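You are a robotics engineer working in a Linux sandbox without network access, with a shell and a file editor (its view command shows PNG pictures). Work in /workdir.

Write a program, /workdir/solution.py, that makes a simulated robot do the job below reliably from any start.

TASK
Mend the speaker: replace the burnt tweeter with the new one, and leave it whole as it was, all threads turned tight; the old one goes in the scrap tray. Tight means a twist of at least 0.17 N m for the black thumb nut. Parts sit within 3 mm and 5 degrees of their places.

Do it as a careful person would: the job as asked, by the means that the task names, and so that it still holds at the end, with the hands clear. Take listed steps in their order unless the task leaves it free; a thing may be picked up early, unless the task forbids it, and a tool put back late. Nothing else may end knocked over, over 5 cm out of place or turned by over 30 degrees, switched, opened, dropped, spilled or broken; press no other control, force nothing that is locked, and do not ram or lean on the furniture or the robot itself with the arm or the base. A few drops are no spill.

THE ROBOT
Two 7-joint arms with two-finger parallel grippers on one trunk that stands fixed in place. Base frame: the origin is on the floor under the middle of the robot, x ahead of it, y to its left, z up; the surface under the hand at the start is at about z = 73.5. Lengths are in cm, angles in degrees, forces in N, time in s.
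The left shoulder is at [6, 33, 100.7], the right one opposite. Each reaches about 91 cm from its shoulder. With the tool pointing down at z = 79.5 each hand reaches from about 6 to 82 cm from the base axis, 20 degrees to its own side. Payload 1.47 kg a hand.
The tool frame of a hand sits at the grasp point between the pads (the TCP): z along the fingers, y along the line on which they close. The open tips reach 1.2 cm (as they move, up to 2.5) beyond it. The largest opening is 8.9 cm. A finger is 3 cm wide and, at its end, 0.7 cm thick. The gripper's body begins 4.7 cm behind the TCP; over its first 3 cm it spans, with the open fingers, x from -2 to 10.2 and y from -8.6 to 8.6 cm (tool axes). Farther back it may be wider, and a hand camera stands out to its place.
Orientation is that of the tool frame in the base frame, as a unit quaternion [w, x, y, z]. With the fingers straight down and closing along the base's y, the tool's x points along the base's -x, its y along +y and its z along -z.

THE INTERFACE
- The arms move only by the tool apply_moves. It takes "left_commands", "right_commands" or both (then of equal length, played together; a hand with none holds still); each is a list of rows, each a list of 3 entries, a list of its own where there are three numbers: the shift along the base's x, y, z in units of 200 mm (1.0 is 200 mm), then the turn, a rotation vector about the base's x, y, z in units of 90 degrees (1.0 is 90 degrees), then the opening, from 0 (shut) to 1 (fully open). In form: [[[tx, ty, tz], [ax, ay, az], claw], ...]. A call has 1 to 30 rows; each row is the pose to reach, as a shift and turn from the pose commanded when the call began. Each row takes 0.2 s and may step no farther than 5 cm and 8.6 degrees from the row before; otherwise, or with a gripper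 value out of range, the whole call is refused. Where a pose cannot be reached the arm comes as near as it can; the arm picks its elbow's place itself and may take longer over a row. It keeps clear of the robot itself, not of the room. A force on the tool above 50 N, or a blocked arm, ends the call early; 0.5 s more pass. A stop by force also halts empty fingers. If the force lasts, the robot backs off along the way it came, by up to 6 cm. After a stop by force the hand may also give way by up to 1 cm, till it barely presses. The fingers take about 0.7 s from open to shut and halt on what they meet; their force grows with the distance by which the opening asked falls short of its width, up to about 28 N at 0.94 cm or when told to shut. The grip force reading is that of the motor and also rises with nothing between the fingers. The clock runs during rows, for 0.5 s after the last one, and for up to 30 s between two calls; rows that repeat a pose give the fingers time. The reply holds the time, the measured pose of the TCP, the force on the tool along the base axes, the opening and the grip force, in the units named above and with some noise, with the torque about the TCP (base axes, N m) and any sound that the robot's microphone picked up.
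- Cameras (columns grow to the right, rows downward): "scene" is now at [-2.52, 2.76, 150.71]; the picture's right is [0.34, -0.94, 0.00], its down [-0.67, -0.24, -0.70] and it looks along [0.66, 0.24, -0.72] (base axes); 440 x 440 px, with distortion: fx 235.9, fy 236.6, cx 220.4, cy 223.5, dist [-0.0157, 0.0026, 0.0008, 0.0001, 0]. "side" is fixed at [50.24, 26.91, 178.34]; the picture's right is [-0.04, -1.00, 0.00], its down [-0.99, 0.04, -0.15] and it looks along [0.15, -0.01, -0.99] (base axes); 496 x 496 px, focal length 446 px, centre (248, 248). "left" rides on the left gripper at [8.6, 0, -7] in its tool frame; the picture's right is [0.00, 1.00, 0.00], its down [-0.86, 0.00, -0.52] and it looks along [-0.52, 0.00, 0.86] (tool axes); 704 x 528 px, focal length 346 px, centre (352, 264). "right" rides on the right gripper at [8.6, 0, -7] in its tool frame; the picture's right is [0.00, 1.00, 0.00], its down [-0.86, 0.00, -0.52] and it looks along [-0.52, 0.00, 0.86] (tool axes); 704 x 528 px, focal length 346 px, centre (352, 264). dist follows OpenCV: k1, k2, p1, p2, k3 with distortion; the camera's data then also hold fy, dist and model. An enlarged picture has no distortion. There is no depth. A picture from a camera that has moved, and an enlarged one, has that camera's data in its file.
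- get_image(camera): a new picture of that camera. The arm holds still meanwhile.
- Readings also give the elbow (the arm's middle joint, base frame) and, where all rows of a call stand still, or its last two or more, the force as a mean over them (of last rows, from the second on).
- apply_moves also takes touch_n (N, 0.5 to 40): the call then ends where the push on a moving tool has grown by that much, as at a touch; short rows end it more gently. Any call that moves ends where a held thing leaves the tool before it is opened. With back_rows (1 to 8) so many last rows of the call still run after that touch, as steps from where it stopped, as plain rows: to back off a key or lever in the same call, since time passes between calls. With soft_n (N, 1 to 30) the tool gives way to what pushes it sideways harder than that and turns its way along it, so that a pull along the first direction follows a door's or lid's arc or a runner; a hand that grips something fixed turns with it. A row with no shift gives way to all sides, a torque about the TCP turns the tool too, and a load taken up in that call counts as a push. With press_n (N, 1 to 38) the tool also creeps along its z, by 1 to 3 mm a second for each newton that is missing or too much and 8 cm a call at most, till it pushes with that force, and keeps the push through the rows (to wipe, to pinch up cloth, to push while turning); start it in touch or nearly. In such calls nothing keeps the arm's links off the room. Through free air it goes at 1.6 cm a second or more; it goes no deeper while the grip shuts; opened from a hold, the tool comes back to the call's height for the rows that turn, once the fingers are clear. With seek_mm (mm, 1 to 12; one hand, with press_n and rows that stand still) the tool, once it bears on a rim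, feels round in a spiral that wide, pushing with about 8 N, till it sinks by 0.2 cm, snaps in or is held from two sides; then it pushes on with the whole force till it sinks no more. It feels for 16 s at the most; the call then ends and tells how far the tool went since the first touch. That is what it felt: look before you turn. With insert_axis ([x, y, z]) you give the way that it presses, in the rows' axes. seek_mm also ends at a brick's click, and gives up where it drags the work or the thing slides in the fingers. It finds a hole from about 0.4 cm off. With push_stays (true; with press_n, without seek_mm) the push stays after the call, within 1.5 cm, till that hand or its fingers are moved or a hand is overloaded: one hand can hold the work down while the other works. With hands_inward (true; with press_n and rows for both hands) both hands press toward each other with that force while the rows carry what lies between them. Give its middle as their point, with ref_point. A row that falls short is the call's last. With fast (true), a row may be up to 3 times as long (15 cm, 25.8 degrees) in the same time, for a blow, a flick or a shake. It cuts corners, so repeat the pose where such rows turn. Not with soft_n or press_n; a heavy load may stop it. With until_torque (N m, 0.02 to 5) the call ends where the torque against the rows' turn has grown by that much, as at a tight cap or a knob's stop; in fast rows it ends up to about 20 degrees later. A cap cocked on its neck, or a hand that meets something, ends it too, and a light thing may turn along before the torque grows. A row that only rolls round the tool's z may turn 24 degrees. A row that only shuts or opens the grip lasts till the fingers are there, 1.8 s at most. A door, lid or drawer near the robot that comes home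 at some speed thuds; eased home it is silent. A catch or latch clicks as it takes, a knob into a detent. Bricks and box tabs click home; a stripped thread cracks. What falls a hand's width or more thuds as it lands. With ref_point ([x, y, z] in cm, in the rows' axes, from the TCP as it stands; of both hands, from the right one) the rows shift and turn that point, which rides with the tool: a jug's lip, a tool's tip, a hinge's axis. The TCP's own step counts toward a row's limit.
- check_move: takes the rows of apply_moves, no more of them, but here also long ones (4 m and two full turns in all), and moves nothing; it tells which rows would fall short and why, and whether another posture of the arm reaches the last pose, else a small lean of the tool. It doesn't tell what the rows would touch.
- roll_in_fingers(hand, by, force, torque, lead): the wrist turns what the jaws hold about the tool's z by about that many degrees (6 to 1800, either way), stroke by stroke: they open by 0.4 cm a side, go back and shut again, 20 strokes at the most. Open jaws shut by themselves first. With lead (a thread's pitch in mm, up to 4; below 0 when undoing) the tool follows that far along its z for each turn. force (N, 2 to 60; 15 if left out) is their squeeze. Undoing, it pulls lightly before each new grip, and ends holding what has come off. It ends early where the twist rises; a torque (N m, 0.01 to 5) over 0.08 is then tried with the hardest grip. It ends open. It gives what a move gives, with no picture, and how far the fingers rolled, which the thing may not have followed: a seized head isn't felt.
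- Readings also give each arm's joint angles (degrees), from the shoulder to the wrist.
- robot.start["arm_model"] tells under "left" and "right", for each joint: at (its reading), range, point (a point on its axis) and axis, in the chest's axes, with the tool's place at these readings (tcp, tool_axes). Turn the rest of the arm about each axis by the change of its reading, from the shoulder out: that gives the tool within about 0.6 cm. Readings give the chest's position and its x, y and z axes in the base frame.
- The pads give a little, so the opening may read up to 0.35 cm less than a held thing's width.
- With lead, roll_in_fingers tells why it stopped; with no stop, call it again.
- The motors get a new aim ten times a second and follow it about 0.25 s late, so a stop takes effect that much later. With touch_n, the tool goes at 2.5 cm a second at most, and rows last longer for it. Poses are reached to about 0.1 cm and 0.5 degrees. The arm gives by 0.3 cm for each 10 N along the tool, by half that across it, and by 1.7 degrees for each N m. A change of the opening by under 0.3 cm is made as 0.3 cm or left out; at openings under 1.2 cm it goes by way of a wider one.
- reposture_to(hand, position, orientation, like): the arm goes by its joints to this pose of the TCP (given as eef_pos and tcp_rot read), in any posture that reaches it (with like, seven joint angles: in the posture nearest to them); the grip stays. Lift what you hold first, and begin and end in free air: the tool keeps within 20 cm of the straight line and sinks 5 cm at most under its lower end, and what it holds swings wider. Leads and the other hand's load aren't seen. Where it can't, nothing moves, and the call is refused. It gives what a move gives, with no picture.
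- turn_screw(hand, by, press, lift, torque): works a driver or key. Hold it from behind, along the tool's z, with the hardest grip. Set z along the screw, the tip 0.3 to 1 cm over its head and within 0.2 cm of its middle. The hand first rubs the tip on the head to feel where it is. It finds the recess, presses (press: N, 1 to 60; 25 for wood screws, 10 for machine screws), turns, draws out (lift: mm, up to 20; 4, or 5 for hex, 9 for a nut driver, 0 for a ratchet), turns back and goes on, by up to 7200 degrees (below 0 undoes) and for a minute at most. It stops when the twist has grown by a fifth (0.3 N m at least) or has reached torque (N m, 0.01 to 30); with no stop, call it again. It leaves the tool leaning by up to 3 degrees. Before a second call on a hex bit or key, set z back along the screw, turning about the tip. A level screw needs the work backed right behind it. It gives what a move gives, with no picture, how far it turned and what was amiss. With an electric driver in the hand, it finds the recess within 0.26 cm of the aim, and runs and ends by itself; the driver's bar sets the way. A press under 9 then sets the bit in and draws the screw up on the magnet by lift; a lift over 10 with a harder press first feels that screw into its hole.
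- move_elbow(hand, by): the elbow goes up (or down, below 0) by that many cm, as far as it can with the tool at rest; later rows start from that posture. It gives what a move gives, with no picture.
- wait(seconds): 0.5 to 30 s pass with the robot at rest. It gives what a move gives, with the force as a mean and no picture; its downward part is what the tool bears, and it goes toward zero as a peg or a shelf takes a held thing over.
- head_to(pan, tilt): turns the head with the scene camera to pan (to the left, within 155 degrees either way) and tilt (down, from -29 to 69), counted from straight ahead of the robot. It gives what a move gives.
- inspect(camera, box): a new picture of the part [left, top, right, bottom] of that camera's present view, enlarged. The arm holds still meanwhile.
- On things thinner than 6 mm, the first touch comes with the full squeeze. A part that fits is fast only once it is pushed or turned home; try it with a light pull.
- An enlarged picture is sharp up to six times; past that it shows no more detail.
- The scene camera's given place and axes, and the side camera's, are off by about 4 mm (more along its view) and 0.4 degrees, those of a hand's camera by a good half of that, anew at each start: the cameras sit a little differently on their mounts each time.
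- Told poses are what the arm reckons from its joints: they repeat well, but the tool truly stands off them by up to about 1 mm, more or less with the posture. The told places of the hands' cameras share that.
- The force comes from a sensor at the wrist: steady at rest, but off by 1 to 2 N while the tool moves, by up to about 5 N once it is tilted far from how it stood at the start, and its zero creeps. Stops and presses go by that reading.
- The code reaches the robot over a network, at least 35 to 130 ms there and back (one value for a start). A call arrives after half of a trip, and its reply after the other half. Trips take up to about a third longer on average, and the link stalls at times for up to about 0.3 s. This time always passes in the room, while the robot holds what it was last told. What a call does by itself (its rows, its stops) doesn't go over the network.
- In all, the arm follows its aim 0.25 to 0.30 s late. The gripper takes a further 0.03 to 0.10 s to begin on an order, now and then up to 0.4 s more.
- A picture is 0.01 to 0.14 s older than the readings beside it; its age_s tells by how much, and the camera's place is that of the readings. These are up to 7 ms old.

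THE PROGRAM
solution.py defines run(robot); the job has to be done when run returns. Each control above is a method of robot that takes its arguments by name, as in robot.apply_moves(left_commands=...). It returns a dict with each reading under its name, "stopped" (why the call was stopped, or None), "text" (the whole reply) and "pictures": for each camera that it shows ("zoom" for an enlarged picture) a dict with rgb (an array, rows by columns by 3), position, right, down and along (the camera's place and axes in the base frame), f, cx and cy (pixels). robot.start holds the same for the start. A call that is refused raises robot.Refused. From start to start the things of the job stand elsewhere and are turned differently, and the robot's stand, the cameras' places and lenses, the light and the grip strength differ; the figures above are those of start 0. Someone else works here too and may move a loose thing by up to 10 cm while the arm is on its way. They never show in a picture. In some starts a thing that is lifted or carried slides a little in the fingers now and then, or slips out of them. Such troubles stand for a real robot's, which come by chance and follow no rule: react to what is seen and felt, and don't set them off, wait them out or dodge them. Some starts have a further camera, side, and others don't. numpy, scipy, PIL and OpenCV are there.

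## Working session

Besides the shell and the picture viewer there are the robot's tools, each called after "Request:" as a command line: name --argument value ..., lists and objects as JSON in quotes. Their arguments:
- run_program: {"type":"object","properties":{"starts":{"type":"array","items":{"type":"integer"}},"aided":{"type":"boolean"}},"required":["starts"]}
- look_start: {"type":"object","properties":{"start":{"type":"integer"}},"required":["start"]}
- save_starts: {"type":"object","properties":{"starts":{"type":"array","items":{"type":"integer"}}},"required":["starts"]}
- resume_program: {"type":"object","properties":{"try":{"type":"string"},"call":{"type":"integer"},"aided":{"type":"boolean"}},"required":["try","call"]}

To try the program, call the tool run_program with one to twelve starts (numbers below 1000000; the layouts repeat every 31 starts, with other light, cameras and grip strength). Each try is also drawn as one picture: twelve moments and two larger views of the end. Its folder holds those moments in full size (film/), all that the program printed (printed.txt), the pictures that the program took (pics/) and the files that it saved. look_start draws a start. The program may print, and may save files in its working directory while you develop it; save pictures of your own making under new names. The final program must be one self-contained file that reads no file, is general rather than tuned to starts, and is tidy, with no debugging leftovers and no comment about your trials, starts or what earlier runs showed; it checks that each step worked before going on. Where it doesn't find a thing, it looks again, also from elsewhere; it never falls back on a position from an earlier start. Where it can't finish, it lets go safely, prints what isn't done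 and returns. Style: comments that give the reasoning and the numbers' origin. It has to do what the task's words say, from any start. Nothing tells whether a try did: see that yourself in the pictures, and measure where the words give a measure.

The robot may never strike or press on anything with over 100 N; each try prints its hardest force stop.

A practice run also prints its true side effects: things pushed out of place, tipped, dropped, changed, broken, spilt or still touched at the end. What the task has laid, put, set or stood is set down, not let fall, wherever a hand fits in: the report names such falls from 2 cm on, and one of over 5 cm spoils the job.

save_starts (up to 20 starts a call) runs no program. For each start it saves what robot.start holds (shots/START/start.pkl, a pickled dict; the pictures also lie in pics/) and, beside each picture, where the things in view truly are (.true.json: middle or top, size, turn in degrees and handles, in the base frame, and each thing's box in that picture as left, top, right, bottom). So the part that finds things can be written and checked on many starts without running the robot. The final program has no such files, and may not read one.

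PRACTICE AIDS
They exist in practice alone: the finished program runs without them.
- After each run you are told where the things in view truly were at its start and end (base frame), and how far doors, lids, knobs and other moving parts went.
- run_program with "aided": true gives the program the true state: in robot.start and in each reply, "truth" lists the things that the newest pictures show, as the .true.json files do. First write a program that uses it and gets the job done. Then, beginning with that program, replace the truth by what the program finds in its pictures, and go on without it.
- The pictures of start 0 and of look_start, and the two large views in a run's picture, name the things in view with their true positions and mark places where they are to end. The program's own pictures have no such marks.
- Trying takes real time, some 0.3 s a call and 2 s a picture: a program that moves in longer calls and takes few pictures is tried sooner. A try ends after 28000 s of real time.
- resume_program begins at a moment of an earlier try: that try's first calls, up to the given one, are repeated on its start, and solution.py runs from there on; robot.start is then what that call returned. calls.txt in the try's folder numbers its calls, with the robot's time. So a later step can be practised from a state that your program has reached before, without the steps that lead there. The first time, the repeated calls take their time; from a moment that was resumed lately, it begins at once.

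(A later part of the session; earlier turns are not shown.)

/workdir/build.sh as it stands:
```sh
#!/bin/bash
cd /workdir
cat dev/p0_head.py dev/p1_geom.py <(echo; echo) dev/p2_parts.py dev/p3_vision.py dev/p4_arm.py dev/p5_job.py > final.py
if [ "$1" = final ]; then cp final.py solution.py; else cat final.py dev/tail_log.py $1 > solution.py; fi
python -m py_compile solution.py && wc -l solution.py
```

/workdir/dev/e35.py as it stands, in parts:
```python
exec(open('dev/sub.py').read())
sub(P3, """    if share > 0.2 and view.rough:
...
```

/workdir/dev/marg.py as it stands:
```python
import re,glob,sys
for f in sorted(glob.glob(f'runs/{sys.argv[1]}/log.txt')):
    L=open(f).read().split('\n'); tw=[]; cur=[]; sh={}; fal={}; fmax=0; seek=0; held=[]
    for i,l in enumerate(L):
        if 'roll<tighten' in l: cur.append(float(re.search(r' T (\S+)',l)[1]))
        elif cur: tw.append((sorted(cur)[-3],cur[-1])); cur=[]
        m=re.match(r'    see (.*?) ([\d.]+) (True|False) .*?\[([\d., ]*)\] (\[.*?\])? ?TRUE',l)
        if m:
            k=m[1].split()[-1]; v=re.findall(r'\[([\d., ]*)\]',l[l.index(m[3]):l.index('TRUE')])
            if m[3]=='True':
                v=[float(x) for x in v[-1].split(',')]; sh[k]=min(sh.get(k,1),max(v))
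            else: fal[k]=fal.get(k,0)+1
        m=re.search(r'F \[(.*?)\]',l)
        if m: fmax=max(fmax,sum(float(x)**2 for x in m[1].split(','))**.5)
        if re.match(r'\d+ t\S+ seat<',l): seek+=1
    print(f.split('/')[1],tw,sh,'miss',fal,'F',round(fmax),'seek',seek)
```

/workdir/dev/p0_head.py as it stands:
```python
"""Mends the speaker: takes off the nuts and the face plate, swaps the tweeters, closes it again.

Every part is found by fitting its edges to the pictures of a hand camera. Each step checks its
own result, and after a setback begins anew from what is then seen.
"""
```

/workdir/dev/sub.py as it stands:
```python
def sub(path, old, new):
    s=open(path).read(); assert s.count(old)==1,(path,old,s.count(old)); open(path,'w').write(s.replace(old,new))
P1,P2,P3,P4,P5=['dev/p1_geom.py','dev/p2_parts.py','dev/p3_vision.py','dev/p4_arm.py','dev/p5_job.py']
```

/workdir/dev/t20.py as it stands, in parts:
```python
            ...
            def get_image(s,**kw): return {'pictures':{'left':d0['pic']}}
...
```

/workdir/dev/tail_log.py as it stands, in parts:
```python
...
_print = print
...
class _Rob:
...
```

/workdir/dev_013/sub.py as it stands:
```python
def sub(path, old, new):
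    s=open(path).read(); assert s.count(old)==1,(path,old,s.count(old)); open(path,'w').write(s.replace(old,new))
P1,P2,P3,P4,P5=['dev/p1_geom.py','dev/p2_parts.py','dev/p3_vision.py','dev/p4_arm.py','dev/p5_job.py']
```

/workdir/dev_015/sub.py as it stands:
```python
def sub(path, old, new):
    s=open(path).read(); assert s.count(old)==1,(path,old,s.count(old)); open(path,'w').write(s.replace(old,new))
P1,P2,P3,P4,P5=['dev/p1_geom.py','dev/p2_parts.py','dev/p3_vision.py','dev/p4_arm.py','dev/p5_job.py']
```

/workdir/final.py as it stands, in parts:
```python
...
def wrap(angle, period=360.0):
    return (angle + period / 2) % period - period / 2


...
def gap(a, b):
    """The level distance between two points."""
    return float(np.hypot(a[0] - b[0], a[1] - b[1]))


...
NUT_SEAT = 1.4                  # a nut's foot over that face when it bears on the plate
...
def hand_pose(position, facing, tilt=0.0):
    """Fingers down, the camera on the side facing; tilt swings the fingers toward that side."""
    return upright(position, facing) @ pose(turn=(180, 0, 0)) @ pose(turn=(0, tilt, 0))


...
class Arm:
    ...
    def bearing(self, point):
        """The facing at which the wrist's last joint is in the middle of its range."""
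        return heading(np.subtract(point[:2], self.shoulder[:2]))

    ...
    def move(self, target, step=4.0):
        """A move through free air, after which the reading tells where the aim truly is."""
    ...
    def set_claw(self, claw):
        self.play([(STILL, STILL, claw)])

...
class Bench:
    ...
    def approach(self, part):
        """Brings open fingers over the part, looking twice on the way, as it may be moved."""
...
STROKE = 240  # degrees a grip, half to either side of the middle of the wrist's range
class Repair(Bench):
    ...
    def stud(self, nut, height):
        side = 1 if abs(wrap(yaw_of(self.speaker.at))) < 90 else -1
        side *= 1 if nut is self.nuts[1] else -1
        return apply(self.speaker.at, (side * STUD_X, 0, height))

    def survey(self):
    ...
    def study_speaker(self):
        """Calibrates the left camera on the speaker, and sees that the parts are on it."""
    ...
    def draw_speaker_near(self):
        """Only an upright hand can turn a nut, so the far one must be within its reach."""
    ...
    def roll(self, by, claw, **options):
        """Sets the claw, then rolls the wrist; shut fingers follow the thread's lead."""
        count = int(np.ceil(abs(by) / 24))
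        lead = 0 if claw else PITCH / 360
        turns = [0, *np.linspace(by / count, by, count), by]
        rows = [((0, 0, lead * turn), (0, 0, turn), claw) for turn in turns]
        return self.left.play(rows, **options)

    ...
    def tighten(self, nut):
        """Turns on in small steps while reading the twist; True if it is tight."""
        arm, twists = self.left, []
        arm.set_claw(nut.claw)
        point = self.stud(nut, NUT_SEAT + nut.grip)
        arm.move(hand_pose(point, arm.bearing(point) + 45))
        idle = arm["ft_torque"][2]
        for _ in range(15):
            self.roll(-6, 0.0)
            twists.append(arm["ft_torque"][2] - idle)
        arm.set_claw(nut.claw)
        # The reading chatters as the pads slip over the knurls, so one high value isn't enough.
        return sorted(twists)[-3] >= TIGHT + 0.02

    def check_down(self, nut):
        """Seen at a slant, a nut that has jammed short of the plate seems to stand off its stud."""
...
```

```bash
cd /workdir && grep -h -m2 -i "thud" runs/020_*/log.txt | cut -c1-330 | head -3
cat > /tmp/e.py <<'EOF'
exec(open('dev/sub.py').read())
sub(P5, '''        """Turns on in small steps while reading the twist; True if it is tight."""
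        arm, twists = self.left, []
        arm.set_claw(nut.claw)
        point = self.stud(nut, NUT_SEAT + nut.grip)
        arm.move(hand_pose(point, arm.bearing(point) + 45))
        idle = arm["ft_torque"][2]
        for _ in range(15):
''', '''        """Turns on till the pads slip, then reads the twist in small steps; True if it is tight."""
        arm, twists = self.left, []
        arm.set_claw(nut.claw)
        # With their tips right down at the plate, the pads carry about 0.3 N m instead of 0.23.
        point = self.stud(nut, NUT_SEAT + nut.grip - 0.2)
        arm.move(hand_pose(point, arm.bearing(point) + STROKE / 2))
        idle = arm["ft_torque"][2]
        self.roll(90 - STROKE, 0.0)
        for _ in range(15):
''')
EOF
python /tmp/e.py
cat > dev/x_exp3.py <<'EOF'
def run(robot):
    robot = _Rob(robot); b = Repair(robot); arm = b.left; b.survey(); b.study_speaker(); b.draw_speaker_near()
    for nut in b.nuts:
        b.approach(nut)
        def yaw():
            T = robot.get_image(camera='left')['truth']; p = b.stud(nut, 0)
            t = [x for x in T if 'nut' in x['name'] and 'centre' in x and gap(x['centre'], p) < 1]
            s = [x for x in T if 'plate' in x['name'] and 'yaw' in x]
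            return t[0]['yaw'] - s[0]['yaw'] if t and s else np.nan
        y0 = yaw(); rel = lambda: wrap(y0 - yaw())
        def grip(tw, dz=0):
            arm.set_claw(nut.claw); p = b.stud(nut, NUT_SEAT + nut.grip + dz); arm.move(hand_pose(p, arm.bearing(p) + tw), 1.0)
        grip(-40); arm.set_claw(0.0); b.roll(90, 0.0); u = rel()
        grip(120); b.roll(-240, 0.0, until_torque=0.12); r1 = rel(); ok = b.tighten(nut); r2 = rel()
        _print(nut.name, u, r1, ok, r2); b.check_down(nut)
EOF
./build.sh dev/x_exp3.py
```

```text
262 t524.4 slip<check_hold<set_aside<take_off_plate l [62.97, 67.23, 85.59] f30.2 l0.2 F [-0.4, -0.2, -0.2] T -0.01 w 7.56 g 0.1 elbow [26.09, 47.29, 117.39] [-37.6, 45.8, 10.5, 69.2, -8.3, 65.8, 3.4] heard: thud
600 t1123.0 slip<check_hold<line_up<start_nut<screw_on l [66.74, 22.86, 88.37] f36.6 l0.0 F [0.2, -0.1, -0.3] T -0.02 w 3.89 g 0.1 heard: thud, thud, thud
857 t1844.6 move<travel<line_up<seat l [62.58, 61.99, 87.9] f27.8 l0.4 F [-0.8, 0.3, -0.1] T -0.01 w 2.32 g 3.0 heard: thud stopped in row 5 (left hand): the held thing left the tool; the commanded pose is now the measured one
1692 solution.py
```

Request:
run_program --starts '[145,149,1,2,3,4]' --aided true

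```text
start 145: the program ran to its end; ended at 139 s after 103 calls; force stops 0; side effects: none; picture: runs/030_start145/film.png
truly, at the start (base frame, cm): cherry wall speaker middle [69.7, 15.9, 78.3], turned -93.0 degrees; new tweeter middle [60.6, -9.0, 75.1], turned -49.0 degrees; aluminium face plate middle [70.1, 22.7, 81.7], turned -93.0 degrees; black thumb nut middle [65.6, 22.9, 83.1], turned -93.0 degrees; black thumb nut middle [74.6, 22.4, 83.1], turned -93.0 degrees; burnt tweeter middle [70.1, 22.7, 80.8], turned -93.0 degrees; scrap top [66.0, 39.5, 73.9], turned -90.0 degrees
truly, at the end (base frame, cm): cherry wall speaker middle [69.7, 15.9, 78.3], turned -94.0 degrees; new tweeter middle [60.6, -9.0, 75.1], turned -49.0 degrees; aluminium face plate middle [70.1, 22.7, 81.7], turned -94.0 degrees; black thumb nut middle [65.6, 23.0, 83.1], turned -132.0 degrees; black thumb nut middle [74.6, 22.4, 83.1], turned -132.0 degrees; burnt tweeter middle [70.1, 22.7, 80.8], turned -94.0 degrees; scrap top [66.0, 39.5, 73.9], turned -90.0 degrees; scrap tray middle [66.0, 39.5, 74.7], turned -90.0 degrees; leaflet middle [97.0, 34.5, 86.8], turned -81.0 degrees; leaflet middle [98.6, -12.0, 86.8], turned 90.0 degrees
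near nut -90.0 4.0 True 38.0
far nut -90.0 11.0 True 38.0

start 149: the program ran to its end; ended at 154 s after 113 calls; force stops 0; side effects: none; picture: runs/030_start149/film.png
truly, at the start (base frame, cm): cherry wall speaker middle [71.5, 11.5, 78.3], turned -88.0 degrees; new tweeter middle [80.0, -11.7, 75.1], turned 39.0 degrees; aluminium face plate middle [71.3, 18.3, 81.7], turned -88.0 degrees; black thumb nut middle [66.8, 18.2, 83.1], turned -88.0 degrees; black thumb nut middle [75.8, 18.5, 83.1], turned -88.0 degrees; burnt tweeter middle [71.3, 18.3, 80.8], turned -88.0 degrees; scrap top [66.0, 39.5, 73.9], turned -90.0 degrees
truly, at the end (base frame, cm): cherry wall speaker middle [70.5, 11.9, 78.3], turned -86.0 degrees; new tweeter middle [80.0, -11.7, 75.1], turned 39.0 degrees; aluminium face plate middle [70.1, 18.7, 81.7], turned -86.0 degrees; black thumb nut middle [65.6, 18.4, 83.1], turned -121.0 degrees; black thumb nut middle [74.6, 19.0, 83.1], turned -122.0 degrees; burnt tweeter middle [70.1, 18.7, 80.8], turned -86.0 degrees; scrap top [66.0, 39.5, 73.9], turned -90.0 degrees; scrap tray middle [66.0, 39.5, 74.7], turned -90.0 degrees; leaflet middle [94.6, 48.5, 86.8], turned -87.0 degrees; leaflet middle [98.6, -12.0, 86.8], turned 90.0 degrees
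near nut -90.0 7.0 True 35.0
far nut -90.0 9.0 True 36.0

start 1: the program ran to its end; ended at 147 s after 104 calls; force stops 0; side effects: none; picture: runs/030_start1/film.png
truly, at the start (base frame, cm): cherry wall speaker middle [67.3, 21.6, 78.3], turned -40.0 degrees; new tweeter middle [57.4, 1.5, 75.1], turned 39.0 degrees; aluminium face plate middle [62.1, 26.0, 81.7], turned -40.0 degrees; black thumb nut middle [59.2, 22.5, 83.1], turned -40.0 degrees; black thumb nut middle [65.0, 29.4, 83.1], turned -40.0 degrees; burnt tweeter middle [62.1, 26.0, 80.8], turned -40.0 degrees; scrap top [66.0, 44.5, 73.9], turned -90.0 degrees; scrap tray middle [66.0, 44.5, 74.7], turned -90.0 degrees
truly, at the end (base frame, cm): cherry wall speaker middle [67.2, 21.6, 78.3], turned -41.0 degrees; new tweeter middle [57.4, 1.5, 75.1], turned 39.0 degrees; aluminium face plate middle [62.1, 26.1, 81.7], turned -41.0 degrees; black thumb nut middle [59.2, 22.7, 83.1], turned -80.0 degrees; black thumb nut middle [65.0, 29.5, 83.1], turned -80.0 degrees; burnt tweeter middle [62.1, 26.1, 80.8], turned -41.0 degrees; scrap top [66.0, 44.5, 73.9], turned -90.0 degrees; scrap tray middle [66.0, 44.5, 74.7], turned -90.0 degrees; leaflet middle [97.8, 51.8, 86.8], turned -84.0 degrees
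near nut -90.0 -7.0 True 39.0
far nut -91.0 16.0 True 39.0

start 2: the program ran to its end; ended at 128 s after 97 calls; force stops 0; side effects: none; picture: runs/030_start2/film.png
truly, at the start (base frame, cm): cherry wall speaker middle [72.6, 22.5, 78.3], turned -62.0 degrees; new tweeter middle [68.9, 0.4, 75.1], turned 106.0 degrees; aluminium face plate middle [69.5, 28.5, 81.7], turned -62.0 degrees; black thumb nut middle [65.5, 26.5, 83.1], turned -62.0 degrees; black thumb nut middle [73.5, 30.6, 83.1], turned -62.0 degrees; burnt tweeter middle [69.5, 28.5, 80.8], turned -62.0 degrees; scrap top [71.0, 44.5, 73.9], turned -90.0 degrees; scrap tray middle [71.0, 44.5, 74.7], turned -90.0 degrees
truly, at the end (base frame, cm): cherry wall speaker middle [72.5, 22.5, 78.3], turned -63.0 degrees; new tweeter middle [68.9, 0.4, 75.1], turned 106.0 degrees; aluminium face plate middle [69.4, 28.6, 81.7], turned -63.0 degrees; black thumb nut middle [65.4, 26.5, 83.1], turned -102.0 degrees; black thumb nut middle [73.4, 30.6, 83.1], turned -102.0 degrees; burnt tweeter middle [69.4, 28.6, 80.8], turned -63.0 degrees; scrap top [71.0, 44.5, 73.9], turned -90.0 degrees; scrap tray middle [71.0, 44.5, 74.7], turned -90.0 degrees; leaflet middle [99.2, 43.9, 86.8], turned -84.0 degrees
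near nut -90.0 -9.0 True 39.0
far nut -91.0 -9.0 True 39.0

start 3: the program ran to its end; ended at 132 s after 97 calls; force stops 0; side effects: none; picture: runs/030_start3/film.png
truly, at the start (base frame, cm): cherry wall speaker middle [69.0, 7.8, 78.3], turned -74.0 degrees; new tweeter middle [53.5, -1.3, 75.1], turned 57.0 degrees; aluminium face plate middle [67.0, 14.4, 81.7], turned -74.0 degrees; black thumb nut middle [62.7, 13.1, 83.1], turned -74.0 degrees; black thumb nut middle [71.4, 15.6, 83.1], turned -74.0 degrees; burnt tweeter middle [67.0, 14.4, 80.8], turned -74.0 degrees; scrap top [66.0, 39.5, 73.9], turned -90.0 degrees; scrap tray middle [66.0, 39.5, 74.7], turned -90.0 degrees
truly, at the end (base frame, cm): cherry wall speaker middle [69.0, 7.9, 78.3], turned -74.0 degrees; new tweeter middle [53.5, -1.3, 75.1], turned 57.0 degrees; aluminium face plate middle [67.1, 14.4, 81.7], turned -74.0 degrees; black thumb nut middle [62.8, 13.1, 83.1], turned -102.0 degrees; black thumb nut middle [71.4, 15.6, 83.1], turned -113.0 degrees; burnt tweeter middle [67.1, 14.4, 80.8], turned -74.0 degrees; scrap top [66.0, 39.5, 73.9], turned -90.0 degrees; scrap tray middle [66.0, 39.5, 74.7], turned -90.0 degrees; leaflet middle [97.4, 35.2, 86.8], turned -91.0 degrees; leaflet middle [98.6, -12.0, 86.8], turned 90.0 degrees
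near nut -91.0 6.0 True 28.0
far nut -91.0 -6.0 True 39.0

start 4: the program ran to its end; ended at 141 s after 103 calls; force stops 0; side effects: none; picture: runs/030_start4/film.png
truly, at the start (base frame, cm): cherry wall speaker middle [65.8, 16.5, 78.3], turned -64.0 degrees; new tweeter middle [67.8, -4.2, 75.1], turned -28.0 degrees; aluminium face plate middle [62.8, 22.6, 81.7], turned -64.0 degrees; black thumb nut middle [58.8, 20.6, 83.1], turned -64.0 degrees; black thumb nut middle [66.9, 24.6, 83.1], turned -64.0 degrees; burnt tweeter middle [62.8, 22.6, 80.8], turned -64.0 degrees; scrap top [66.0, 39.5, 73.9], turned -90.0 degrees; scrap tray middle [66.0, 39.5, 74.7], turned -90.0 degrees
truly, at the end (base frame, cm): cherry wall speaker middle [65.7, 16.5, 78.3], turned -64.0 degrees; new tweeter middle [67.8, -4.2, 75.1], turned -28.0 degrees; aluminium face plate middle [62.8, 22.6, 81.7], turned -64.0 degrees; black thumb nut middle [58.7, 20.7, 83.1], turned -104.0 degrees; black thumb nut middle [66.8, 24.6, 83.1], turned -104.0 degrees; burnt tweeter middle [62.8, 22.6, 80.8], turned -64.0 degrees; scrap top [66.0, 39.5, 73.9], turned -90.0 degrees; scrap tray middle [66.0, 39.5, 74.7], turned -90.0 degrees; leaflet middle [97.9, 40.3, 86.8], turned -92.0 degrees
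near nut -89.0 4.0 True 39.0
far nut -90.0 0.0 True 40.0
```

```bash
cd /workdir && grep -c "heard" runs/030_*/log.txt runs/029_*/log.txt; grep -h "tighten" runs/030_start3/log.txt | cut -c1-170 | head -24; ./build.sh; awk 'length>100' final.py
```

```text
runs/030_start1/log.txt:0
runs/030_start145/log.txt:0
runs/030_start149/log.txt:0
runs/030_start2/log.txt:0
runs/030_start3/log.txt:0
runs/030_start4/log.txt:0
runs/029_start1/log.txt:0
runs/029_start145/log.txt:0
runs/029_start149/log.txt:0
runs/029_start2/log.txt:0
35 t53.1 set_claw<tighten<_run_code l [62.62, 13.04, 85.14] f-5.5 l0.0 F [-0.3, -0.1, -0.2] T 0.01 w 3.95 g 0.1
36 t56.7 move<tighten l [62.68, 13.02, 84.98] f100.9 l0.1 F [0.0, 0.0, -0.1] T 0.01 w 3.95 g 0.0
37 t59.3 roll<tighten<_run_code l [62.63, 13.04, 84.95] f-49.2 l0.2 F [-0.7, 0.4, 0.2] T -0.03 w 2.36 g 28.0
38 t60.5 roll<tighten<_run_code l [62.65, 13.02, 84.95] f-54.8 l0.1 F [0.2, -0.3, -0.4] T 0.18 w 2.32 g 28.0
39 t61.8 roll<tighten<_run_code l [62.64, 13.03, 84.95] f-60.5 l0.1 F [-0.7, 0.1, 0.2] T 0.19 w 2.36 g 28.1
40 t63.0 roll<tighten<_run_code l [62.63, 13.04, 84.95] f-66.9 l0.1 F [0.3, -0.1, 0.2] T 0.16 w 2.39 g 27.8
41 t64.2 roll<tighten<_run_code l [62.63, 13.04, 84.95] f-73.0 l0.2 F [1.0, 0.3, 0.3] T 0.18 w 2.39 g 27.5
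42 t65.4 roll<tighten<_run_code l [62.63, 13.04, 84.95] f-79.0 l0.2 F [1.2, -0.5, 0.3] T 0.1 w 2.36 g 27.7
43 t66.6 roll<tighten<_run_code l [62.63, 13.05, 84.95] f-84.6 l0.2 F [1.3, -1.5, 0.1] T 0.15 w 2.32 g 28.3
44 t67.8 roll<tighten<_run_code l [62.63, 13.08, 84.95] f-90.6 l0.2 F [-1.4, 1.1, 1.5] T 0.24 w 2.36 g 28.5
45 t69.1 roll<tighten<_run_code l [62.61, 12.94, 84.95] f-96.6 l0.1 F [0.7, -1.2, -0.2] T 0.2 w 2.39 g 27.9
46 t70.3 roll<tighten<_run_code l [62.61, 12.99, 84.94] f-102.8 l0.0 F [-0.8, -1.1, 0.1] T 0.17 w 2.39 g 27.6
47 t71.5 roll<tighten<_run_code l [62.63, 13.03, 84.94] f-109.1 l0.0 F [0.9, -0.5, -0.2] T 0.11 w 2.36 g 28.4
48 t72.7 roll<tighten<_run_code l [62.64, 13.05, 84.94] f-114.9 l0.0 F [-0.1, 0.1, 0.4] T 0.09 w 2.32 g 27.6
49 t73.9 roll<tighten<_run_code l [62.61, 12.99, 84.94] f-120.8 l0.0 F [0.1, -0.7, 0.2] T 0.2 w 2.36 g 28.3
50 t75.2 roll<tighten<_run_code l [62.67, 13.08, 84.94] f-126.5 l0.1 F [-2.5, 0.7, 0.9] T 0.18 w 2.39 g 27.7
51 t76.4 roll<tighten<_run_code l [62.61, 12.99, 84.94] f-132.7 l0.3 F [-2.6, 0.8, 1.0] T 0.19 w 2.39 g 28.2
52 t77.6 roll<tighten<_run_code l [62.67, 13.07, 84.93] f-139.0 l0.1 F [-2.0, 2.0, 1.2] T 0.02 w 2.36 g 28.6
53 t78.6 set_claw<tighten<_run_code l [62.68, 12.97, 84.93] f-139.0 l0.1 F [-0.2, -0.1, 0.1] T 0.0 w 3.88 g 0.0
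75 t101.9 set_claw<tighten<_run_code l [71.25, 15.58, 85.17] f6.4 l0.2 F [-0.4, 0.1, 0.0] T 0.0 w 3.95 g 0.1
76 t105.3 move<tighten l [71.17, 15.5, 84.91] f105.0 l0.2 F [-0.1, -0.1, 0.2] T 0.0 w 3.95 g 0.0
77 t107.9 roll<tighten<_run_code l [71.25, 15.58, 84.83] f-44.7 l0.1 F [1.2, 1.2, -0.4] T 0.24 w 2.39 g 27.9
78 t110.0 roll<tighten<_run_code l [71.26, 15.57, 84.83] f-50.7 l0.3 F [-0.3, 0.1, 0.2] T 0.12 w 2.36 g 28.3
79 t112.0 roll<tighten<_run_code l [71.25, 15.58, 84.83] f-57.1 l0.3 F [-0.8, 0.4, -0.2] T 0.0 w 2.36 g 27.8
1677 solution.py
```

Request:
run_program --starts '[200,201,202,203,204,205,206,207,208,209,210,211]'

```text
start 200: the program ran to its end; ended at 694 s after 401 calls; force stops 0; side effects: none; picture: runs/031_start200/film.png
truly, at the start (base frame, cm): cherry wall speaker middle [69.0, 14.0, 78.3], turned -99.0 degrees; new tweeter middle [65.3, -11.6, 75.1], turned -88.0 degrees; aluminium face plate middle [70.0, 20.7, 81.7], turned -99.0 degrees; black thumb nut middle [65.6, 21.4, 83.1], turned -99.0 degrees; black thumb nut middle [74.5, 20.0, 83.1], turned -99.0 degrees; burnt tweeter middle [70.0, 20.7, 80.8], turned -99.0 degrees; scrap top [66.0, 39.5, 73.9], turned -90.0 degrees
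truly, at the end (base frame, cm): cherry wall speaker middle [68.9, 14.0, 78.3], turned -99.0 degrees; new tweeter middle [70.0, 20.7, 80.8], turned -64.0 degrees; aluminium face plate middle [70.0, 20.8, 81.7], turned -99.0 degrees; black thumb nut middle [65.6, 21.5, 83.1], turned 45.0 degrees; black thumb nut middle [74.4, 20.0, 83.1], turned 24.0 degrees; burnt tweeter middle [65.9, 39.3, 75.5], turned -78.0 degrees; scrap top [66.0, 39.5, 73.9], turned -90.0 degrees; scrap tray middle [66.0, 39.5, 74.7], turned -90.0 degrees; leaflet middle [90.8, 34.7, 86.8], turned -92.0 degrees
Done: find the speaker, the tray and the new tweeter.
Done: measure the speaker.
Done: take off the near nut.
Done: take off the far nut.
Done: take off the face plate.
Done: put the burnt tweeter in the scrap tray.
Done: put the new tweeter in.
Done: put the face plate back.
Done: screw the far nut tight.
Done: screw the near nut tight.
Done: slide the speaker back.

start 201: the program ran to its end; ended at 841 s after 464 calls; force stops 0; side effects: none; picture: runs/031_start201/film.png
truly, at the start (base frame, cm): cherry wall speaker middle [73.6, 16.2, 78.3], turned -58.0 degrees; new tweeter middle [62.8, -14.3, 75.1], turned 89.0 degrees; aluminium face plate middle [70.0, 22.0, 81.7], turned -58.0 degrees; black thumb nut middle [66.2, 19.6, 83.1], turned -58.0 degrees; black thumb nut middle [73.8, 24.4, 83.1], turned -58.0 degrees; burnt tweeter middle [70.0, 22.0, 80.8], turned -58.0 degrees; scrap top [66.0, 39.5, 73.9], turned -90.0 degrees
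truly, at the end (base frame, cm): cherry wall speaker middle [73.4, 16.4, 78.3], turned -59.0 degrees; new tweeter middle [70.0, 22.2, 80.8], turned 159.0 degrees; aluminium face plate middle [69.9, 22.3, 81.7], turned -59.0 degrees; black thumb nut middle [66.1, 19.9, 83.1], turned 77.0 degrees; black thumb nut middle [73.8, 24.6, 83.1], turned 70.0 degrees; burnt tweeter middle [66.0, 39.4, 75.5], turned -37.0 degrees; scrap top [66.0, 39.5, 73.9], turned -90.0 degrees; scrap tray middle [66.0, 39.5, 74.7], turned -90.0 degrees
Done: find the speaker, the tray and the new tweeter.
Done: measure the speaker.
Done: take off the near nut.
Done: take off the far nut.
Trouble: the face plate slipped out of the fingers.
Done: take off the face plate.
Done: put the burnt tweeter in the scrap tray.
Done: put the new tweeter in.
Trouble: the face plate slipped out of the fingers.
Done: put the face plate back.
Done: screw the far nut tight.
Done: screw the near nut tight.
Done: slide the speaker back.

start 202: the program ran to its end; ended at 679 s after 397 calls; force stops 0; side effects: none; picture: runs/031_start202/film.png
truly, at the start (base frame, cm): cherry wall speaker middle [66.2, 15.9, 78.3], turned -128.0 degrees; new tweeter middle [67.4, -4.3, 75.1], turned 169.0 degrees; aluminium face plate middle [70.4, 21.3, 81.7], turned -128.0 degrees; black thumb nut middle [66.8, 24.0, 83.1], turned -128.0 degrees; black thumb nut middle [73.9, 18.5, 83.1], turned -128.0 degrees; burnt tweeter middle [70.4, 21.3, 80.8], turned -128.0 degrees; scrap top [66.0, 39.5, 73.9], turned -90.0 degrees
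truly, at the end (base frame, cm): cherry wall speaker middle [66.2, 16.0, 78.3], turned -129.0 degrees; new tweeter middle [70.5, 21.3, 80.8], turned -152.0 degrees; aluminium face plate middle [70.6, 21.2, 81.7], turned -129.0 degrees; black thumb nut middle [67.0, 24.1, 83.1], turned -7.0 degrees; black thumb nut middle [74.0, 18.5, 83.1], turned 138.0 degrees; burnt tweeter middle [66.1, 39.4, 75.5], turned -107.0 degrees; scrap top [66.0, 39.5, 73.9], turned -90.0 degrees; scrap tray middle [66.0, 39.5, 74.7], turned -90.0 degrees; leaflet middle [95.1, 50.3, 86.8], turned -100.0 degrees
Done: find the speaker, the tray and the new tweeter.
Done: measure the speaker.
Done: take off the near nut.
Done: take off the far nut.
Done: take off the face plate.
Done: put the burnt tweeter in the scrap tray.
Done: put the new tweeter in.
Done: put the face plate back.
Done: screw the far nut tight.
Done: screw the near nut tight.
Done: slide the speaker back.

start 203: the program ran to its end; ended at 677 s after 384 calls; force stops 0; side effects: none; picture: runs/031_start203/film.png
truly, at the start (base frame, cm): cherry wall speaker middle [72.9, 13.7, 78.3], turned -78.0 degrees; new tweeter middle [56.7, 2.9, 75.1], turned -71.0 degrees; aluminium face plate middle [71.5, 20.3, 81.7], turned -78.0 degrees; black thumb nut middle [67.1, 19.4, 83.1], turned -78.0 degrees; black thumb nut middle [75.9, 21.3, 83.1], turned -78.0 degrees; burnt tweeter middle [71.5, 20.3, 80.8], turned -78.0 degrees; scrap top [66.0, 39.5, 73.9], turned -90.0 degrees; scrap tray middle [66.0, 39.5, 74.7], turned -90.0 degrees
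truly, at the end (base frame, cm): cherry wall speaker middle [72.2, 13.9, 78.3], turned -77.0 degrees; new tweeter middle [70.7, 20.5, 80.8], turned -28.0 degrees; aluminium face plate middle [70.7, 20.5, 81.7], turned -77.0 degrees; black thumb nut middle [66.3, 19.5, 83.1], turned 42.0 degrees; black thumb nut middle [75.0, 21.6, 83.1], turned 39.0 degrees; burnt tweeter middle [66.2, 39.4, 75.5], turned -55.0 degrees; scrap top [66.0, 39.5, 73.9], turned -90.0 degrees; scrap tray middle [66.0, 39.5, 74.7], turned -90.0 degrees; leaflet middle [99.0, 38.7, 86.8], turned -95.0 degrees
Done: find the speaker, the tray and the new tweeter.
Done: measure the speaker.
Done: take off the near nut.
Done: take off the far nut.
Done: take off the face plate.
Done: put the burnt tweeter in the scrap tray.
Done: put the new tweeter in.
Done: put the face plate back.
Done: screw the far nut tight.
Done: screw the near nut tight.
Done: slide the speaker back.

start 204: the program ran to its end; ended at 635 s after 365 calls; force stops 0; side effects: none; picture: runs/031_start204/film.png
truly, at the start (base frame, cm): cherry wall speaker middle [67.8, 11.9, 78.3], turned -97.0 degrees; new tweeter middle [51.2, 11.6, 75.1], turned 124.0 degrees; aluminium face plate middle [68.6, 18.6, 81.7], turned -97.0 degrees; black thumb nut middle [64.2, 19.2, 83.1], turned -97.0 degrees; black thumb nut middle [73.1, 18.1, 83.1], turned -97.0 degrees; burnt tweeter middle [68.6, 18.6, 80.8], turned -97.0 degrees; scrap top [66.0, 44.5, 73.9], turned -90.0 degrees
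truly, at the end (base frame, cm): cherry wall speaker middle [67.8, 12.0, 78.3], turned -97.0 degrees; new tweeter middle [68.7, 18.7, 80.8], turned 147.0 degrees; aluminium face plate middle [68.6, 18.7, 81.7], turned -97.0 degrees; black thumb nut middle [64.2, 19.3, 83.1], turned 138.0 degrees; black thumb nut middle [73.1, 18.2, 83.1], turned 107.0 degrees; burnt tweeter middle [66.4, 44.4, 75.5], turned -71.0 degrees; scrap top [66.0, 44.5, 73.9], turned -90.0 degrees; scrap tray middle [66.0, 44.5, 74.7], turned -90.0 degrees; leaflet middle [95.7, 46.0, 86.8], turned -96.0 degrees
Done: find the speaker, the tray and the new tweeter.
Done: measure the speaker.
Done: take off the near nut.
Done: take off the far nut.
Done: take off the face plate.
Done: put the burnt tweeter in the scrap tray.
Done: put the new tweeter in.
Done: put the face plate back.
Done: screw the far nut tight.
Done: screw the near nut tight.
Done: slide the speaker back.

start 205: the program ran to its end; ended at 708 s after 406 calls; force stops 0; side effects: none; picture: runs/031_start205/film.png
truly, at the start (base frame, cm): cherry wall speaker middle [65.6, 8.4, 78.3], turned -85.0 degrees; new tweeter middle [77.9, -19.3, 75.1], turned -107.0 degrees; aluminium face plate middle [64.9, 15.2, 81.7], turned -85.0 degrees; black thumb nut middle [60.5, 14.8, 83.1], turned -85.0 degrees; black thumb nut middle [69.4, 15.6, 83.1], turned -85.0 degrees; burnt tweeter middle [64.9, 15.2, 80.8], turned -85.0 degrees; scrap top [66.0, 39.5, 73.9], turned -90.0 degrees; scrap tray middle [66.0, 39.5, 74.7], turned -90.0 degrees
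truly, at the end (base frame, cm): cherry wall speaker middle [65.5, 8.5, 78.3], turned -85.0 degrees; new tweeter middle [64.9, 15.3, 80.8], turned -34.0 degrees; aluminium face plate middle [65.0, 15.3, 81.7], turned -85.0 degrees; black thumb nut middle [60.4, 14.9, 83.1], turned 6.0 degrees; black thumb nut middle [69.4, 15.7, 83.1], turned 30.0 degrees; burnt tweeter middle [66.0, 39.3, 75.5], turned -64.0 degrees; scrap top [66.0, 39.5, 73.9], turned -90.0 degrees; scrap tray middle [66.0, 39.5, 74.7], turned -90.0 degrees
Done: find the speaker, the tray and the new tweeter.
Done: measure the speaker.
Done: take off the near nut.
Done: take off the far nut.
Done: take off the face plate.
Done: put the burnt tweeter in the scrap tray.
Done: put the new tweeter in.
Done: put the face plate back.
Done: screw the far nut tight.
Done: screw the near nut tight.
Done: slide the speaker back.

start 206: the program ran to its end; ended at 689 s after 401 calls; force stops 0; side effects: none; picture: runs/031_start206/film.png
truly, at the start (base frame, cm): cherry wall speaker middle [68.9, 12.8, 78.3], turned -81.0 degrees; new tweeter middle [61.7, -17.5, 75.1], turned 174.0 degrees; aluminium face plate middle [67.9, 19.6, 81.7], turned -81.0 degrees; black thumb nut middle [63.4, 18.9, 83.1], turned -81.0 degrees; black thumb nut middle [72.3, 20.3, 83.1], turned -81.0 degrees; burnt tweeter middle [67.9, 19.6, 80.8], turned -81.0 degrees; scrap top [66.0, 39.5, 73.9], turned -90.0 degrees
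truly, at the end (base frame, cm): cherry wall speaker middle [68.8, 12.9, 78.3], turned -81.0 degrees; new tweeter middle [67.8, 19.6, 80.8], turned -85.0 degrees; aluminium face plate middle [67.8, 19.6, 81.7], turned -81.0 degrees; black thumb nut middle [63.3, 19.0, 83.1], turned 68.0 degrees; black thumb nut middle [72.2, 20.3, 83.1], turned 37.0 degrees; burnt tweeter middle [66.0, 39.6, 75.5], turned -60.0 degrees; scrap top [66.0, 39.5, 73.9], turned -90.0 degrees; scrap tray middle [66.0, 39.5, 74.7], turned -90.0 degrees
Done: find the speaker, the tray and the new tweeter.
Done: measure the speaker.
Done: take off the near nut.
Done: take off the far nut.
Done: take off the face plate.
Done: put the burnt tweeter in the scrap tray.
Done: put the new tweeter in.
Done: put the face plate back.
Done: screw the far nut tight.
Done: screw the near nut tight.
Done: slide the speaker back.

start 207: the program ran to its end; ended at 689 s after 377 calls; force stops 0; side effects: none; picture: runs/031_start207/film.png
truly, at the start (base frame, cm): cherry wall speaker middle [69.7, 15.9, 78.3], turned -93.0 degrees; new tweeter middle [60.6, -9.0, 75.1], turned -49.0 degrees; aluminium face plate middle [70.1, 22.7, 81.7], turned -93.0 degrees; black thumb nut middle [65.6, 23.0, 83.1], turned -93.0 degrees; black thumb nut middle [74.6, 22.4, 83.1], turned -93.0 degrees; burnt tweeter middle [70.1, 22.7, 80.8], turned -93.0 degrees; scrap top [66.0, 39.5, 73.9], turned -90.0 degrees; scrap tray middle [66.0, 39.5, 74.7], turned -90.0 degrees
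truly, at the end (base frame, cm): cherry wall speaker middle [69.5, 16.0, 78.3], turned -93.0 degrees; new tweeter middle [69.9, 22.8, 80.8], turned -7.0 degrees; aluminium face plate middle [69.9, 22.9, 81.7], turned -93.0 degrees; black thumb nut middle [65.4, 23.0, 83.1], turned 158.0 degrees; black thumb nut middle [74.4, 22.5, 83.1], turned 39.0 degrees; burnt tweeter middle [66.0, 39.6, 75.5], turned -73.0 degrees; scrap top [66.0, 39.5, 73.9], turned -90.0 degrees; scrap tray middle [66.0, 39.5, 74.7], turned -90.0 degrees; leaflet middle [97.0, 34.5, 86.8], turned -81.0 degrees
Done: find the speaker, the tray and the new tweeter.
Done: measure the speaker.
Done: take off the near nut.
Done: take off the far nut.
Done: take off the face plate.
Done: put the burnt tweeter in the scrap tray.
Done: put the new tweeter in.
Done: put the face plate back.
Done: screw the far nut tight.
Done: screw the near nut tight.
Done: slide the speaker back.

start 208: the program ran to its end; ended at 754 s after 421 calls; force stops 0; side effects: none; picture: runs/031_start208/film.png
truly, at the start (base frame, cm): cherry wall speaker middle [69.9, 18.2, 78.3], turned -151.0 degrees; new tweeter middle [67.4, -12.4, 75.1], turned 80.0 degrees; aluminium face plate middle [75.8, 21.5, 81.7], turned -151.0 degrees; black thumb nut middle [73.7, 25.5, 83.1], turned -151.0 degrees; black thumb nut middle [78.0, 17.6, 83.1], turned -151.0 degrees; burnt tweeter middle [75.8, 21.5, 80.8], turned -151.0 degrees; scrap top [66.0, 39.5, 73.9], turned -90.0 degrees; scrap tray middle [66.0, 39.5, 74.7], turned -90.0 degrees
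truly, at the end (base frame, cm): cherry wall speaker middle [69.1, 18.5, 78.3], turned -152.0 degrees; new tweeter middle [75.1, 21.8, 80.8], turned 62.0 degrees; aluminium face plate middle [75.1, 21.8, 81.7], turned -151.0 degrees; black thumb nut middle [73.0, 25.7, 83.1], turned 108.0 degrees; black thumb nut middle [77.3, 17.8, 83.1], turned -36.0 degrees; burnt tweeter middle [65.9, 39.4, 75.5], turned -127.0 degrees; scrap top [66.0, 39.5, 73.9], turned -90.0 degrees; scrap tray middle [66.0, 39.5, 74.7], turned -90.0 degrees; leaflet middle [99.9, 43.4, 86.8], turned -86.0 degrees
Done: find the speaker, the tray and the new tweeter.
Done: measure the speaker.
Done: take off the near nut.
Done: take off the far nut.
Done: take off the face plate.
Done: put the burnt tweeter in the scrap tray.
Done: put the new tweeter in.
Done: put the face plate back.
Done: screw the far nut tight.
Done: screw the near nut tight.
Done: slide the speaker back.

start 209: the program ran to its end; ended at 736 s after 425 calls; force stops 0; side effects: none; picture: runs/031_start209/film.png
truly, at the start (base frame, cm): cherry wall speaker middle [74.2, 13.5, 78.3], turned -60.0 degrees; new tweeter middle [68.1, -9.4, 75.1], turned -29.0 degrees; aluminium face plate middle [70.8, 19.4, 81.7], turned -60.0 degrees; black thumb nut middle [66.9, 17.2, 83.1], turned -60.0 degrees; black thumb nut middle [74.7, 21.7, 83.1], turned -60.0 degrees; burnt tweeter middle [70.8, 19.4, 80.8], turned -60.0 degrees; scrap top [71.0, 39.5, 73.9], turned -90.0 degrees
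truly, at the end (base frame, cm): cherry wall speaker middle [74.0, 13.6, 78.3], turned -61.0 degrees; new tweeter middle [70.8, 19.6, 80.8], turned 18.0 degrees; aluminium face plate middle [70.8, 19.5, 81.7], turned -61.0 degrees; black thumb nut middle [66.8, 17.4, 83.1], turned 72.0 degrees; black thumb nut middle [74.7, 21.7, 83.1], turned -176.0 degrees; burnt tweeter middle [71.1, 39.3, 75.5], turned -40.0 degrees; scrap top [71.0, 39.5, 73.9], turned -90.0 degrees; scrap tray middle [71.0, 39.5, 74.7], turned -90.0 degrees
Done: find the speaker, the tray and the new tweeter.
Done: measure the speaker.
Done: take off the near nut.
Done: take off the far nut.
Done: take off the face plate.
Done: put the burnt tweeter in the scrap tray.
Trouble: the new tweeter slipped out of the fingers.
Done: put the new tweeter in.
Done: put the face plate back.
Done: screw the far nut tight.
Done: screw the near nut tight.
Done: slide the speaker back.

start 210: the program ran to its end; ended at 801 s after 450 calls; force stops 0; side effects: none; picture: runs/031_start210/film.png
truly, at the start (base frame, cm): cherry wall speaker middle [68.9, 5.5, 78.3], turned -98.0 degrees; new tweeter middle [72.7, -13.5, 75.1], turned -158.0 degrees; aluminium face plate middle [69.9, 12.2, 81.7], turned -98.0 degrees; black thumb nut middle [65.4, 12.8, 83.1], turned -98.0 degrees; black thumb nut middle [74.3, 11.6, 83.1], turned -98.0 degrees; burnt tweeter middle [69.9, 12.2, 80.8], turned -98.0 degrees; scrap top [66.0, 39.5, 73.9], turned -90.0 degrees; scrap tray middle [66.0, 39.5, 74.7], turned -90.0 degrees
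truly, at the end (base frame, cm): cherry wall speaker middle [68.2, 5.9, 78.3], turned -98.0 degrees; new tweeter middle [69.1, 12.6, 80.8], turned -18.0 degrees; aluminium face plate middle [69.1, 12.7, 81.7], turned -98.0 degrees; black thumb nut middle [64.6, 13.2, 83.1], turned -27.0 degrees; black thumb nut middle [73.5, 12.0, 83.1], turned -93.0 degrees; burnt tweeter middle [66.1, 39.4, 75.5], turned -76.0 degrees; scrap top [66.0, 39.5, 73.9], turned -90.0 degrees; scrap tray middle [66.0, 39.5, 74.7], turned -90.0 degrees; leaflet middle [97.7, 36.4, 86.8], turned -82.0 degrees; leaflet middle [98.6, -12.0, 86.8], turned 90.0 degrees
Done: find the speaker, the tray and the new tweeter.
Done: measure the speaker.
Done: take off the near nut.
Trouble: the far nut slipped out of the fingers.
Done: take off the far nut.
Done: take off the face plate.
Done: put the burnt tweeter in the scrap tray.
Done: put the new tweeter in.
Done: put the face plate back.
Done: screw the far nut tight.
Done: screw the near nut tight.
Done: slide the speaker back.

start 211: the program ran to its end; ended at 735 s after 428 calls; force stops 0; side effects: none; picture: runs/031_start211/film.png
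truly, at the start (base frame, cm): cherry wall speaker middle [71.5, 11.5, 78.3], turned -88.0 degrees; new tweeter middle [80.0, -11.7, 75.1], turned 39.0 degrees; aluminium face plate middle [71.3, 18.3, 81.7], turned -88.0 degrees; black thumb nut middle [66.8, 18.2, 83.1], turned -88.0 degrees; black thumb nut middle [75.8, 18.5, 83.1], turned -88.0 degrees; burnt tweeter middle [71.3, 18.3, 80.8], turned -88.0 degrees; scrap top [66.0, 39.5, 73.9], turned -90.0 degrees; scrap tray middle [66.0, 39.5, 74.7], turned -90.0 degrees
truly, at the end (base frame, cm): cherry wall speaker middle [70.9, 11.8, 78.3], turned -88.0 degrees; new tweeter middle [70.6, 18.7, 80.8], turned 68.0 degrees; aluminium face plate middle [70.7, 18.6, 81.7], turned -88.0 degrees; black thumb nut middle [66.1, 18.4, 83.1], turned 63.0 degrees; black thumb nut middle [75.1, 18.8, 83.1], turned 31.0 degrees; burnt tweeter middle [65.9, 39.4, 75.5], turned -66.0 degrees; scrap top [66.0, 39.5, 73.9], turned -90.0 degrees; scrap tray middle [66.0, 39.5, 74.7], turned -90.0 degrees; leaflet middle [94.6, 48.5, 86.8], turned -87.0 degrees
Done: find the speaker, the tray and the new tweeter.
Done: measure the speaker.
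Done: take off the near nut.
Done: take off the far nut.
Done: take off the face plate.
Done: put the burnt tweeter in the scrap tray.
Done: put the new tweeter in.
Done: put the face plate back.
Done: screw the far nut tight.
Done: screw the near nut tight.
Done: slide the speaker back.
```

View /workdir/runs/031_start201/film.png

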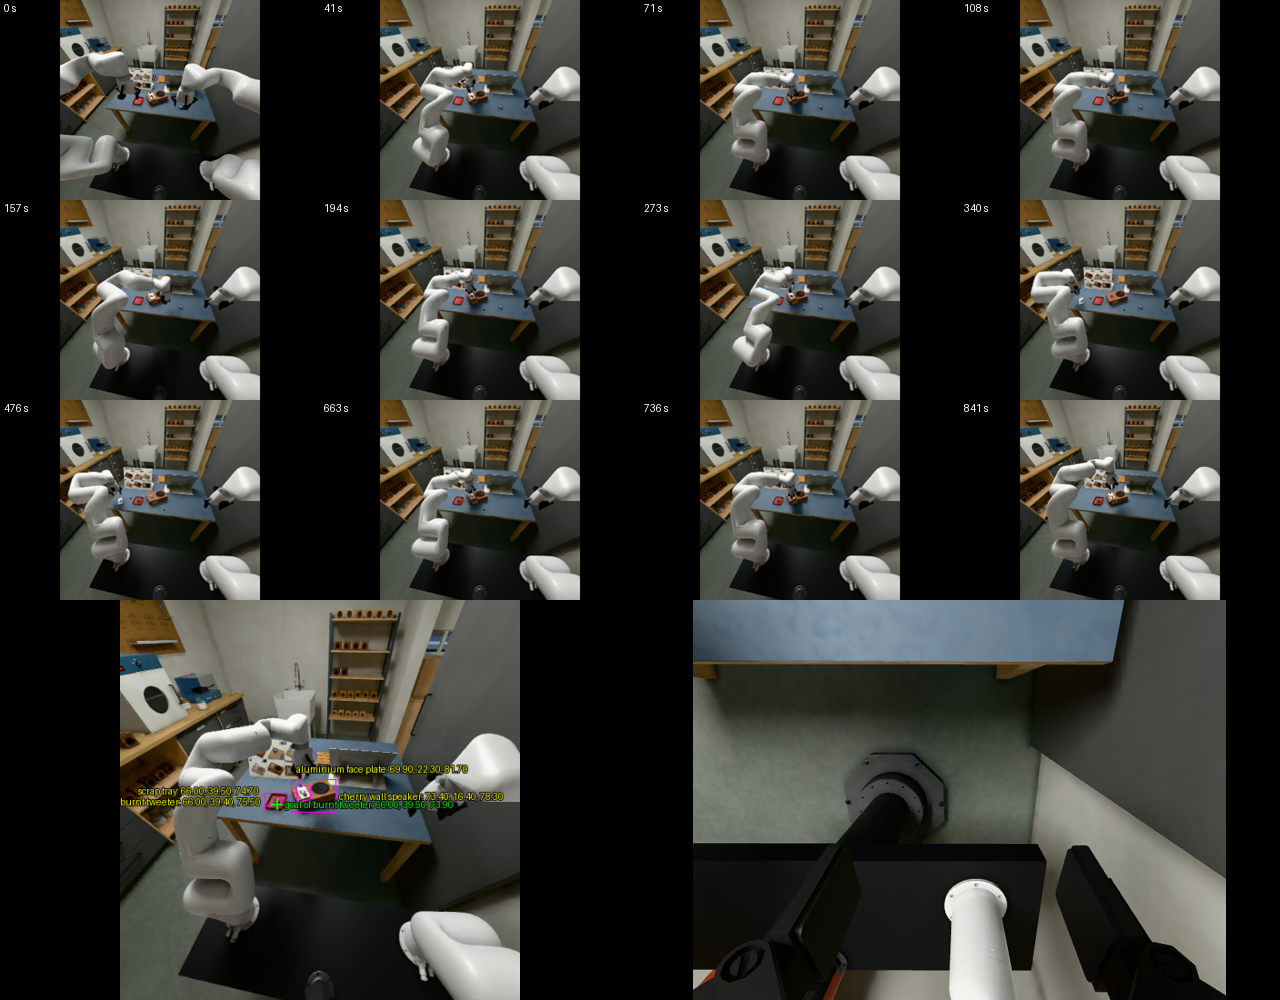

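```bash
cd /workdir && python dev/marg.py '031_*' | cut -c1-200 | tail -30; cat shots/0/pics/*scene.true.json 2>/dev/null | head -c 1800
```

```text
031_start200 [(0.33, 0.15), (0.39, 0.39)] {'speaker': 0.88, 'tray': 0.75, 'tweeter': 0.76, 'nut': 0.77, 'plate': 0.82} miss {'tweeter': 4, 'speaker': 2} F 9 seek 0
031_start201 [(0.35, 0.33), (0.37, 0.3)] {'speaker': 0.92, 'tray': 0.87, 'tweeter': 0.9, 'nut': 0.73, 'plate': 0.94} miss {'tweeter': 4, 'speaker': 4, 'nut': 2} F 8 seek 0
031_start202 [(0.35, 0.23), (0.32, 0.27)] {'speaker': 0.87, 'tray': 0.66, 'tweeter': 0.7, 'nut': 0.74, 'plate': 0.93} miss {'tweeter': 4} F 10 seek 0
031_start203 [(0.36, 0.35), (0.37, 0.35)] {'speaker': 0.89, 'tray': 0.84, 'tweeter': 0.85, 'nut': 0.75, 'plate': 0.91} miss {'speaker': 2} F 11 seek 0
031_start204 [(0.37, 0.31), (0.4, 0.25)] {'speaker': 0.88, 'tray': 0.74, 'tweeter': 0.86, 'nut': 0.74, 'plate': 0.86} miss {'tweeter': 1, 'tray': 1, 'speaker': 2} F 10 seek 0
031_start205 [(0.4, 0.32), (0.39, 0.38)] {'speaker': 0.82, 'tray': 0.67, 'tweeter': 0.83, 'nut': 0.72, 'plate': 0.95} miss {'speaker': 4, 'plate': 1} F 10 seek 0
031_start206 [(0.35, 0.28), (0.38, 0.38)] {'speaker': 0.87, 'tray': 0.63, 'tweeter': 0.73, 'nut': 0.72, 'plate': 0.93} miss {'tweeter': 4, 'speaker': 2} F 9 seek 0
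031_start207 [(0.41, 0.31), (0.37, 0.27)] {'speaker': 0.88, 'tray': 0.81, 'tweeter': 0.87, 'nut': 0.7, 'plate': 0.96} miss {'tweeter': 4, 'nut': 2} F 8 seek 0
031_start208 [(0.36, 0.14), (0.24, 0.2)] {'speaker': 0.73, 'tray': 0.83, 'tweeter': 0.86, 'nut': 0.72, 'plate': 0.86} miss {'tweeter': 4} F 14 seek 0
031_start209 [(0.31, 0.28), (0.37, 0.44)] {'speaker': 0.85, 'tray': 0.92, 'tweeter': 0.85, 'nut': 0.73, 'plate': 0.9} miss {'tweeter': 4} F 11 seek 0
031_start210 [(0.36, 0.2), (0.3, 0.32)] {'speaker': 0.85, 'tray': 0.82, 'tweeter': 0.81, 'nut': 0.74, 'plate': 0.94} miss {'speaker': 7} F 16 seek 0
031_start211 [(0.36, 0.14), (0.34, 0.27)] {'speaker': 0.78, 'tray': 0.72, 'tweeter': 0.85, 'nut': 0.73, 'plate': 0.95} miss {'tweeter': 4, 'speaker': 2} F 14 seek 0
{"time_s": 0.0, "things": [{"name": "cherry wall speaker", "centre": [67.3, 26.4, 78.3], "size": [25.0, 15.0, 9.7], "yaw": -111.0, "tilt": 0, "foot_top_z": [73.5, 83.2], "box": [194, 195, 259, 250]}, {"name": "new tweeter", "centre": [66.0, 2.5, 75.1], "size": [4.6, 4.6, 3.2], "yaw": 76.0, "tilt": 0, "foot_top_z": [73.5, 76.7], "box": [274, 235, 285, 246]}, {"name": "aluminium face plate", "centre": [69.7, 32.8, 81.7], "size": [5.6, 12.0, 1.4], "yaw": -111.0, "tilt": 0, "foot_top_z": [81.0, 82.4], "box": [201, 197, 227, 217]}, {"name": "black thumb nut", "centre": [65.5, 34.4, 83.1], "size": [2.4, 2.4, 1.4], "yaw": -111.0, "tilt": 0, "foot_top_z": [82.4, 83.8], "box": [205, 207, 210, 212]}, {"name": "black thumb nut", "centre": [73.9, 31.2, 83.1], "size": [2.4, 2.4, 1.4], "yaw": -111.0, "tilt": 0, "foot_top_z": [82.4, 83.8], "box": [219, 197, 224, 202]}, {"name": "burnt tweeter", "centre": [69.7, 32.8, 80.8], "size": [4.6, 4.6, 3.2], "yaw": -111.0, "tilt": 0, "foot_top_z": [79.2, 82.4], "box": [211, 204, 218, 209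]}, {"name": "scrap", "top": [66.0, 49.5, 73.9], "size": [10.4, 12.4], "yaw": -90.0}, {"name": "scrap tray", "centre": [66.0, 49.5, 74.7], "size": [11.0, 13.0, 2.5], "yaw": -90.0, "tilt": 0, "foot_top_z": [73.5, 76.0], "box": [161, 202, 195, 229]}]}
```

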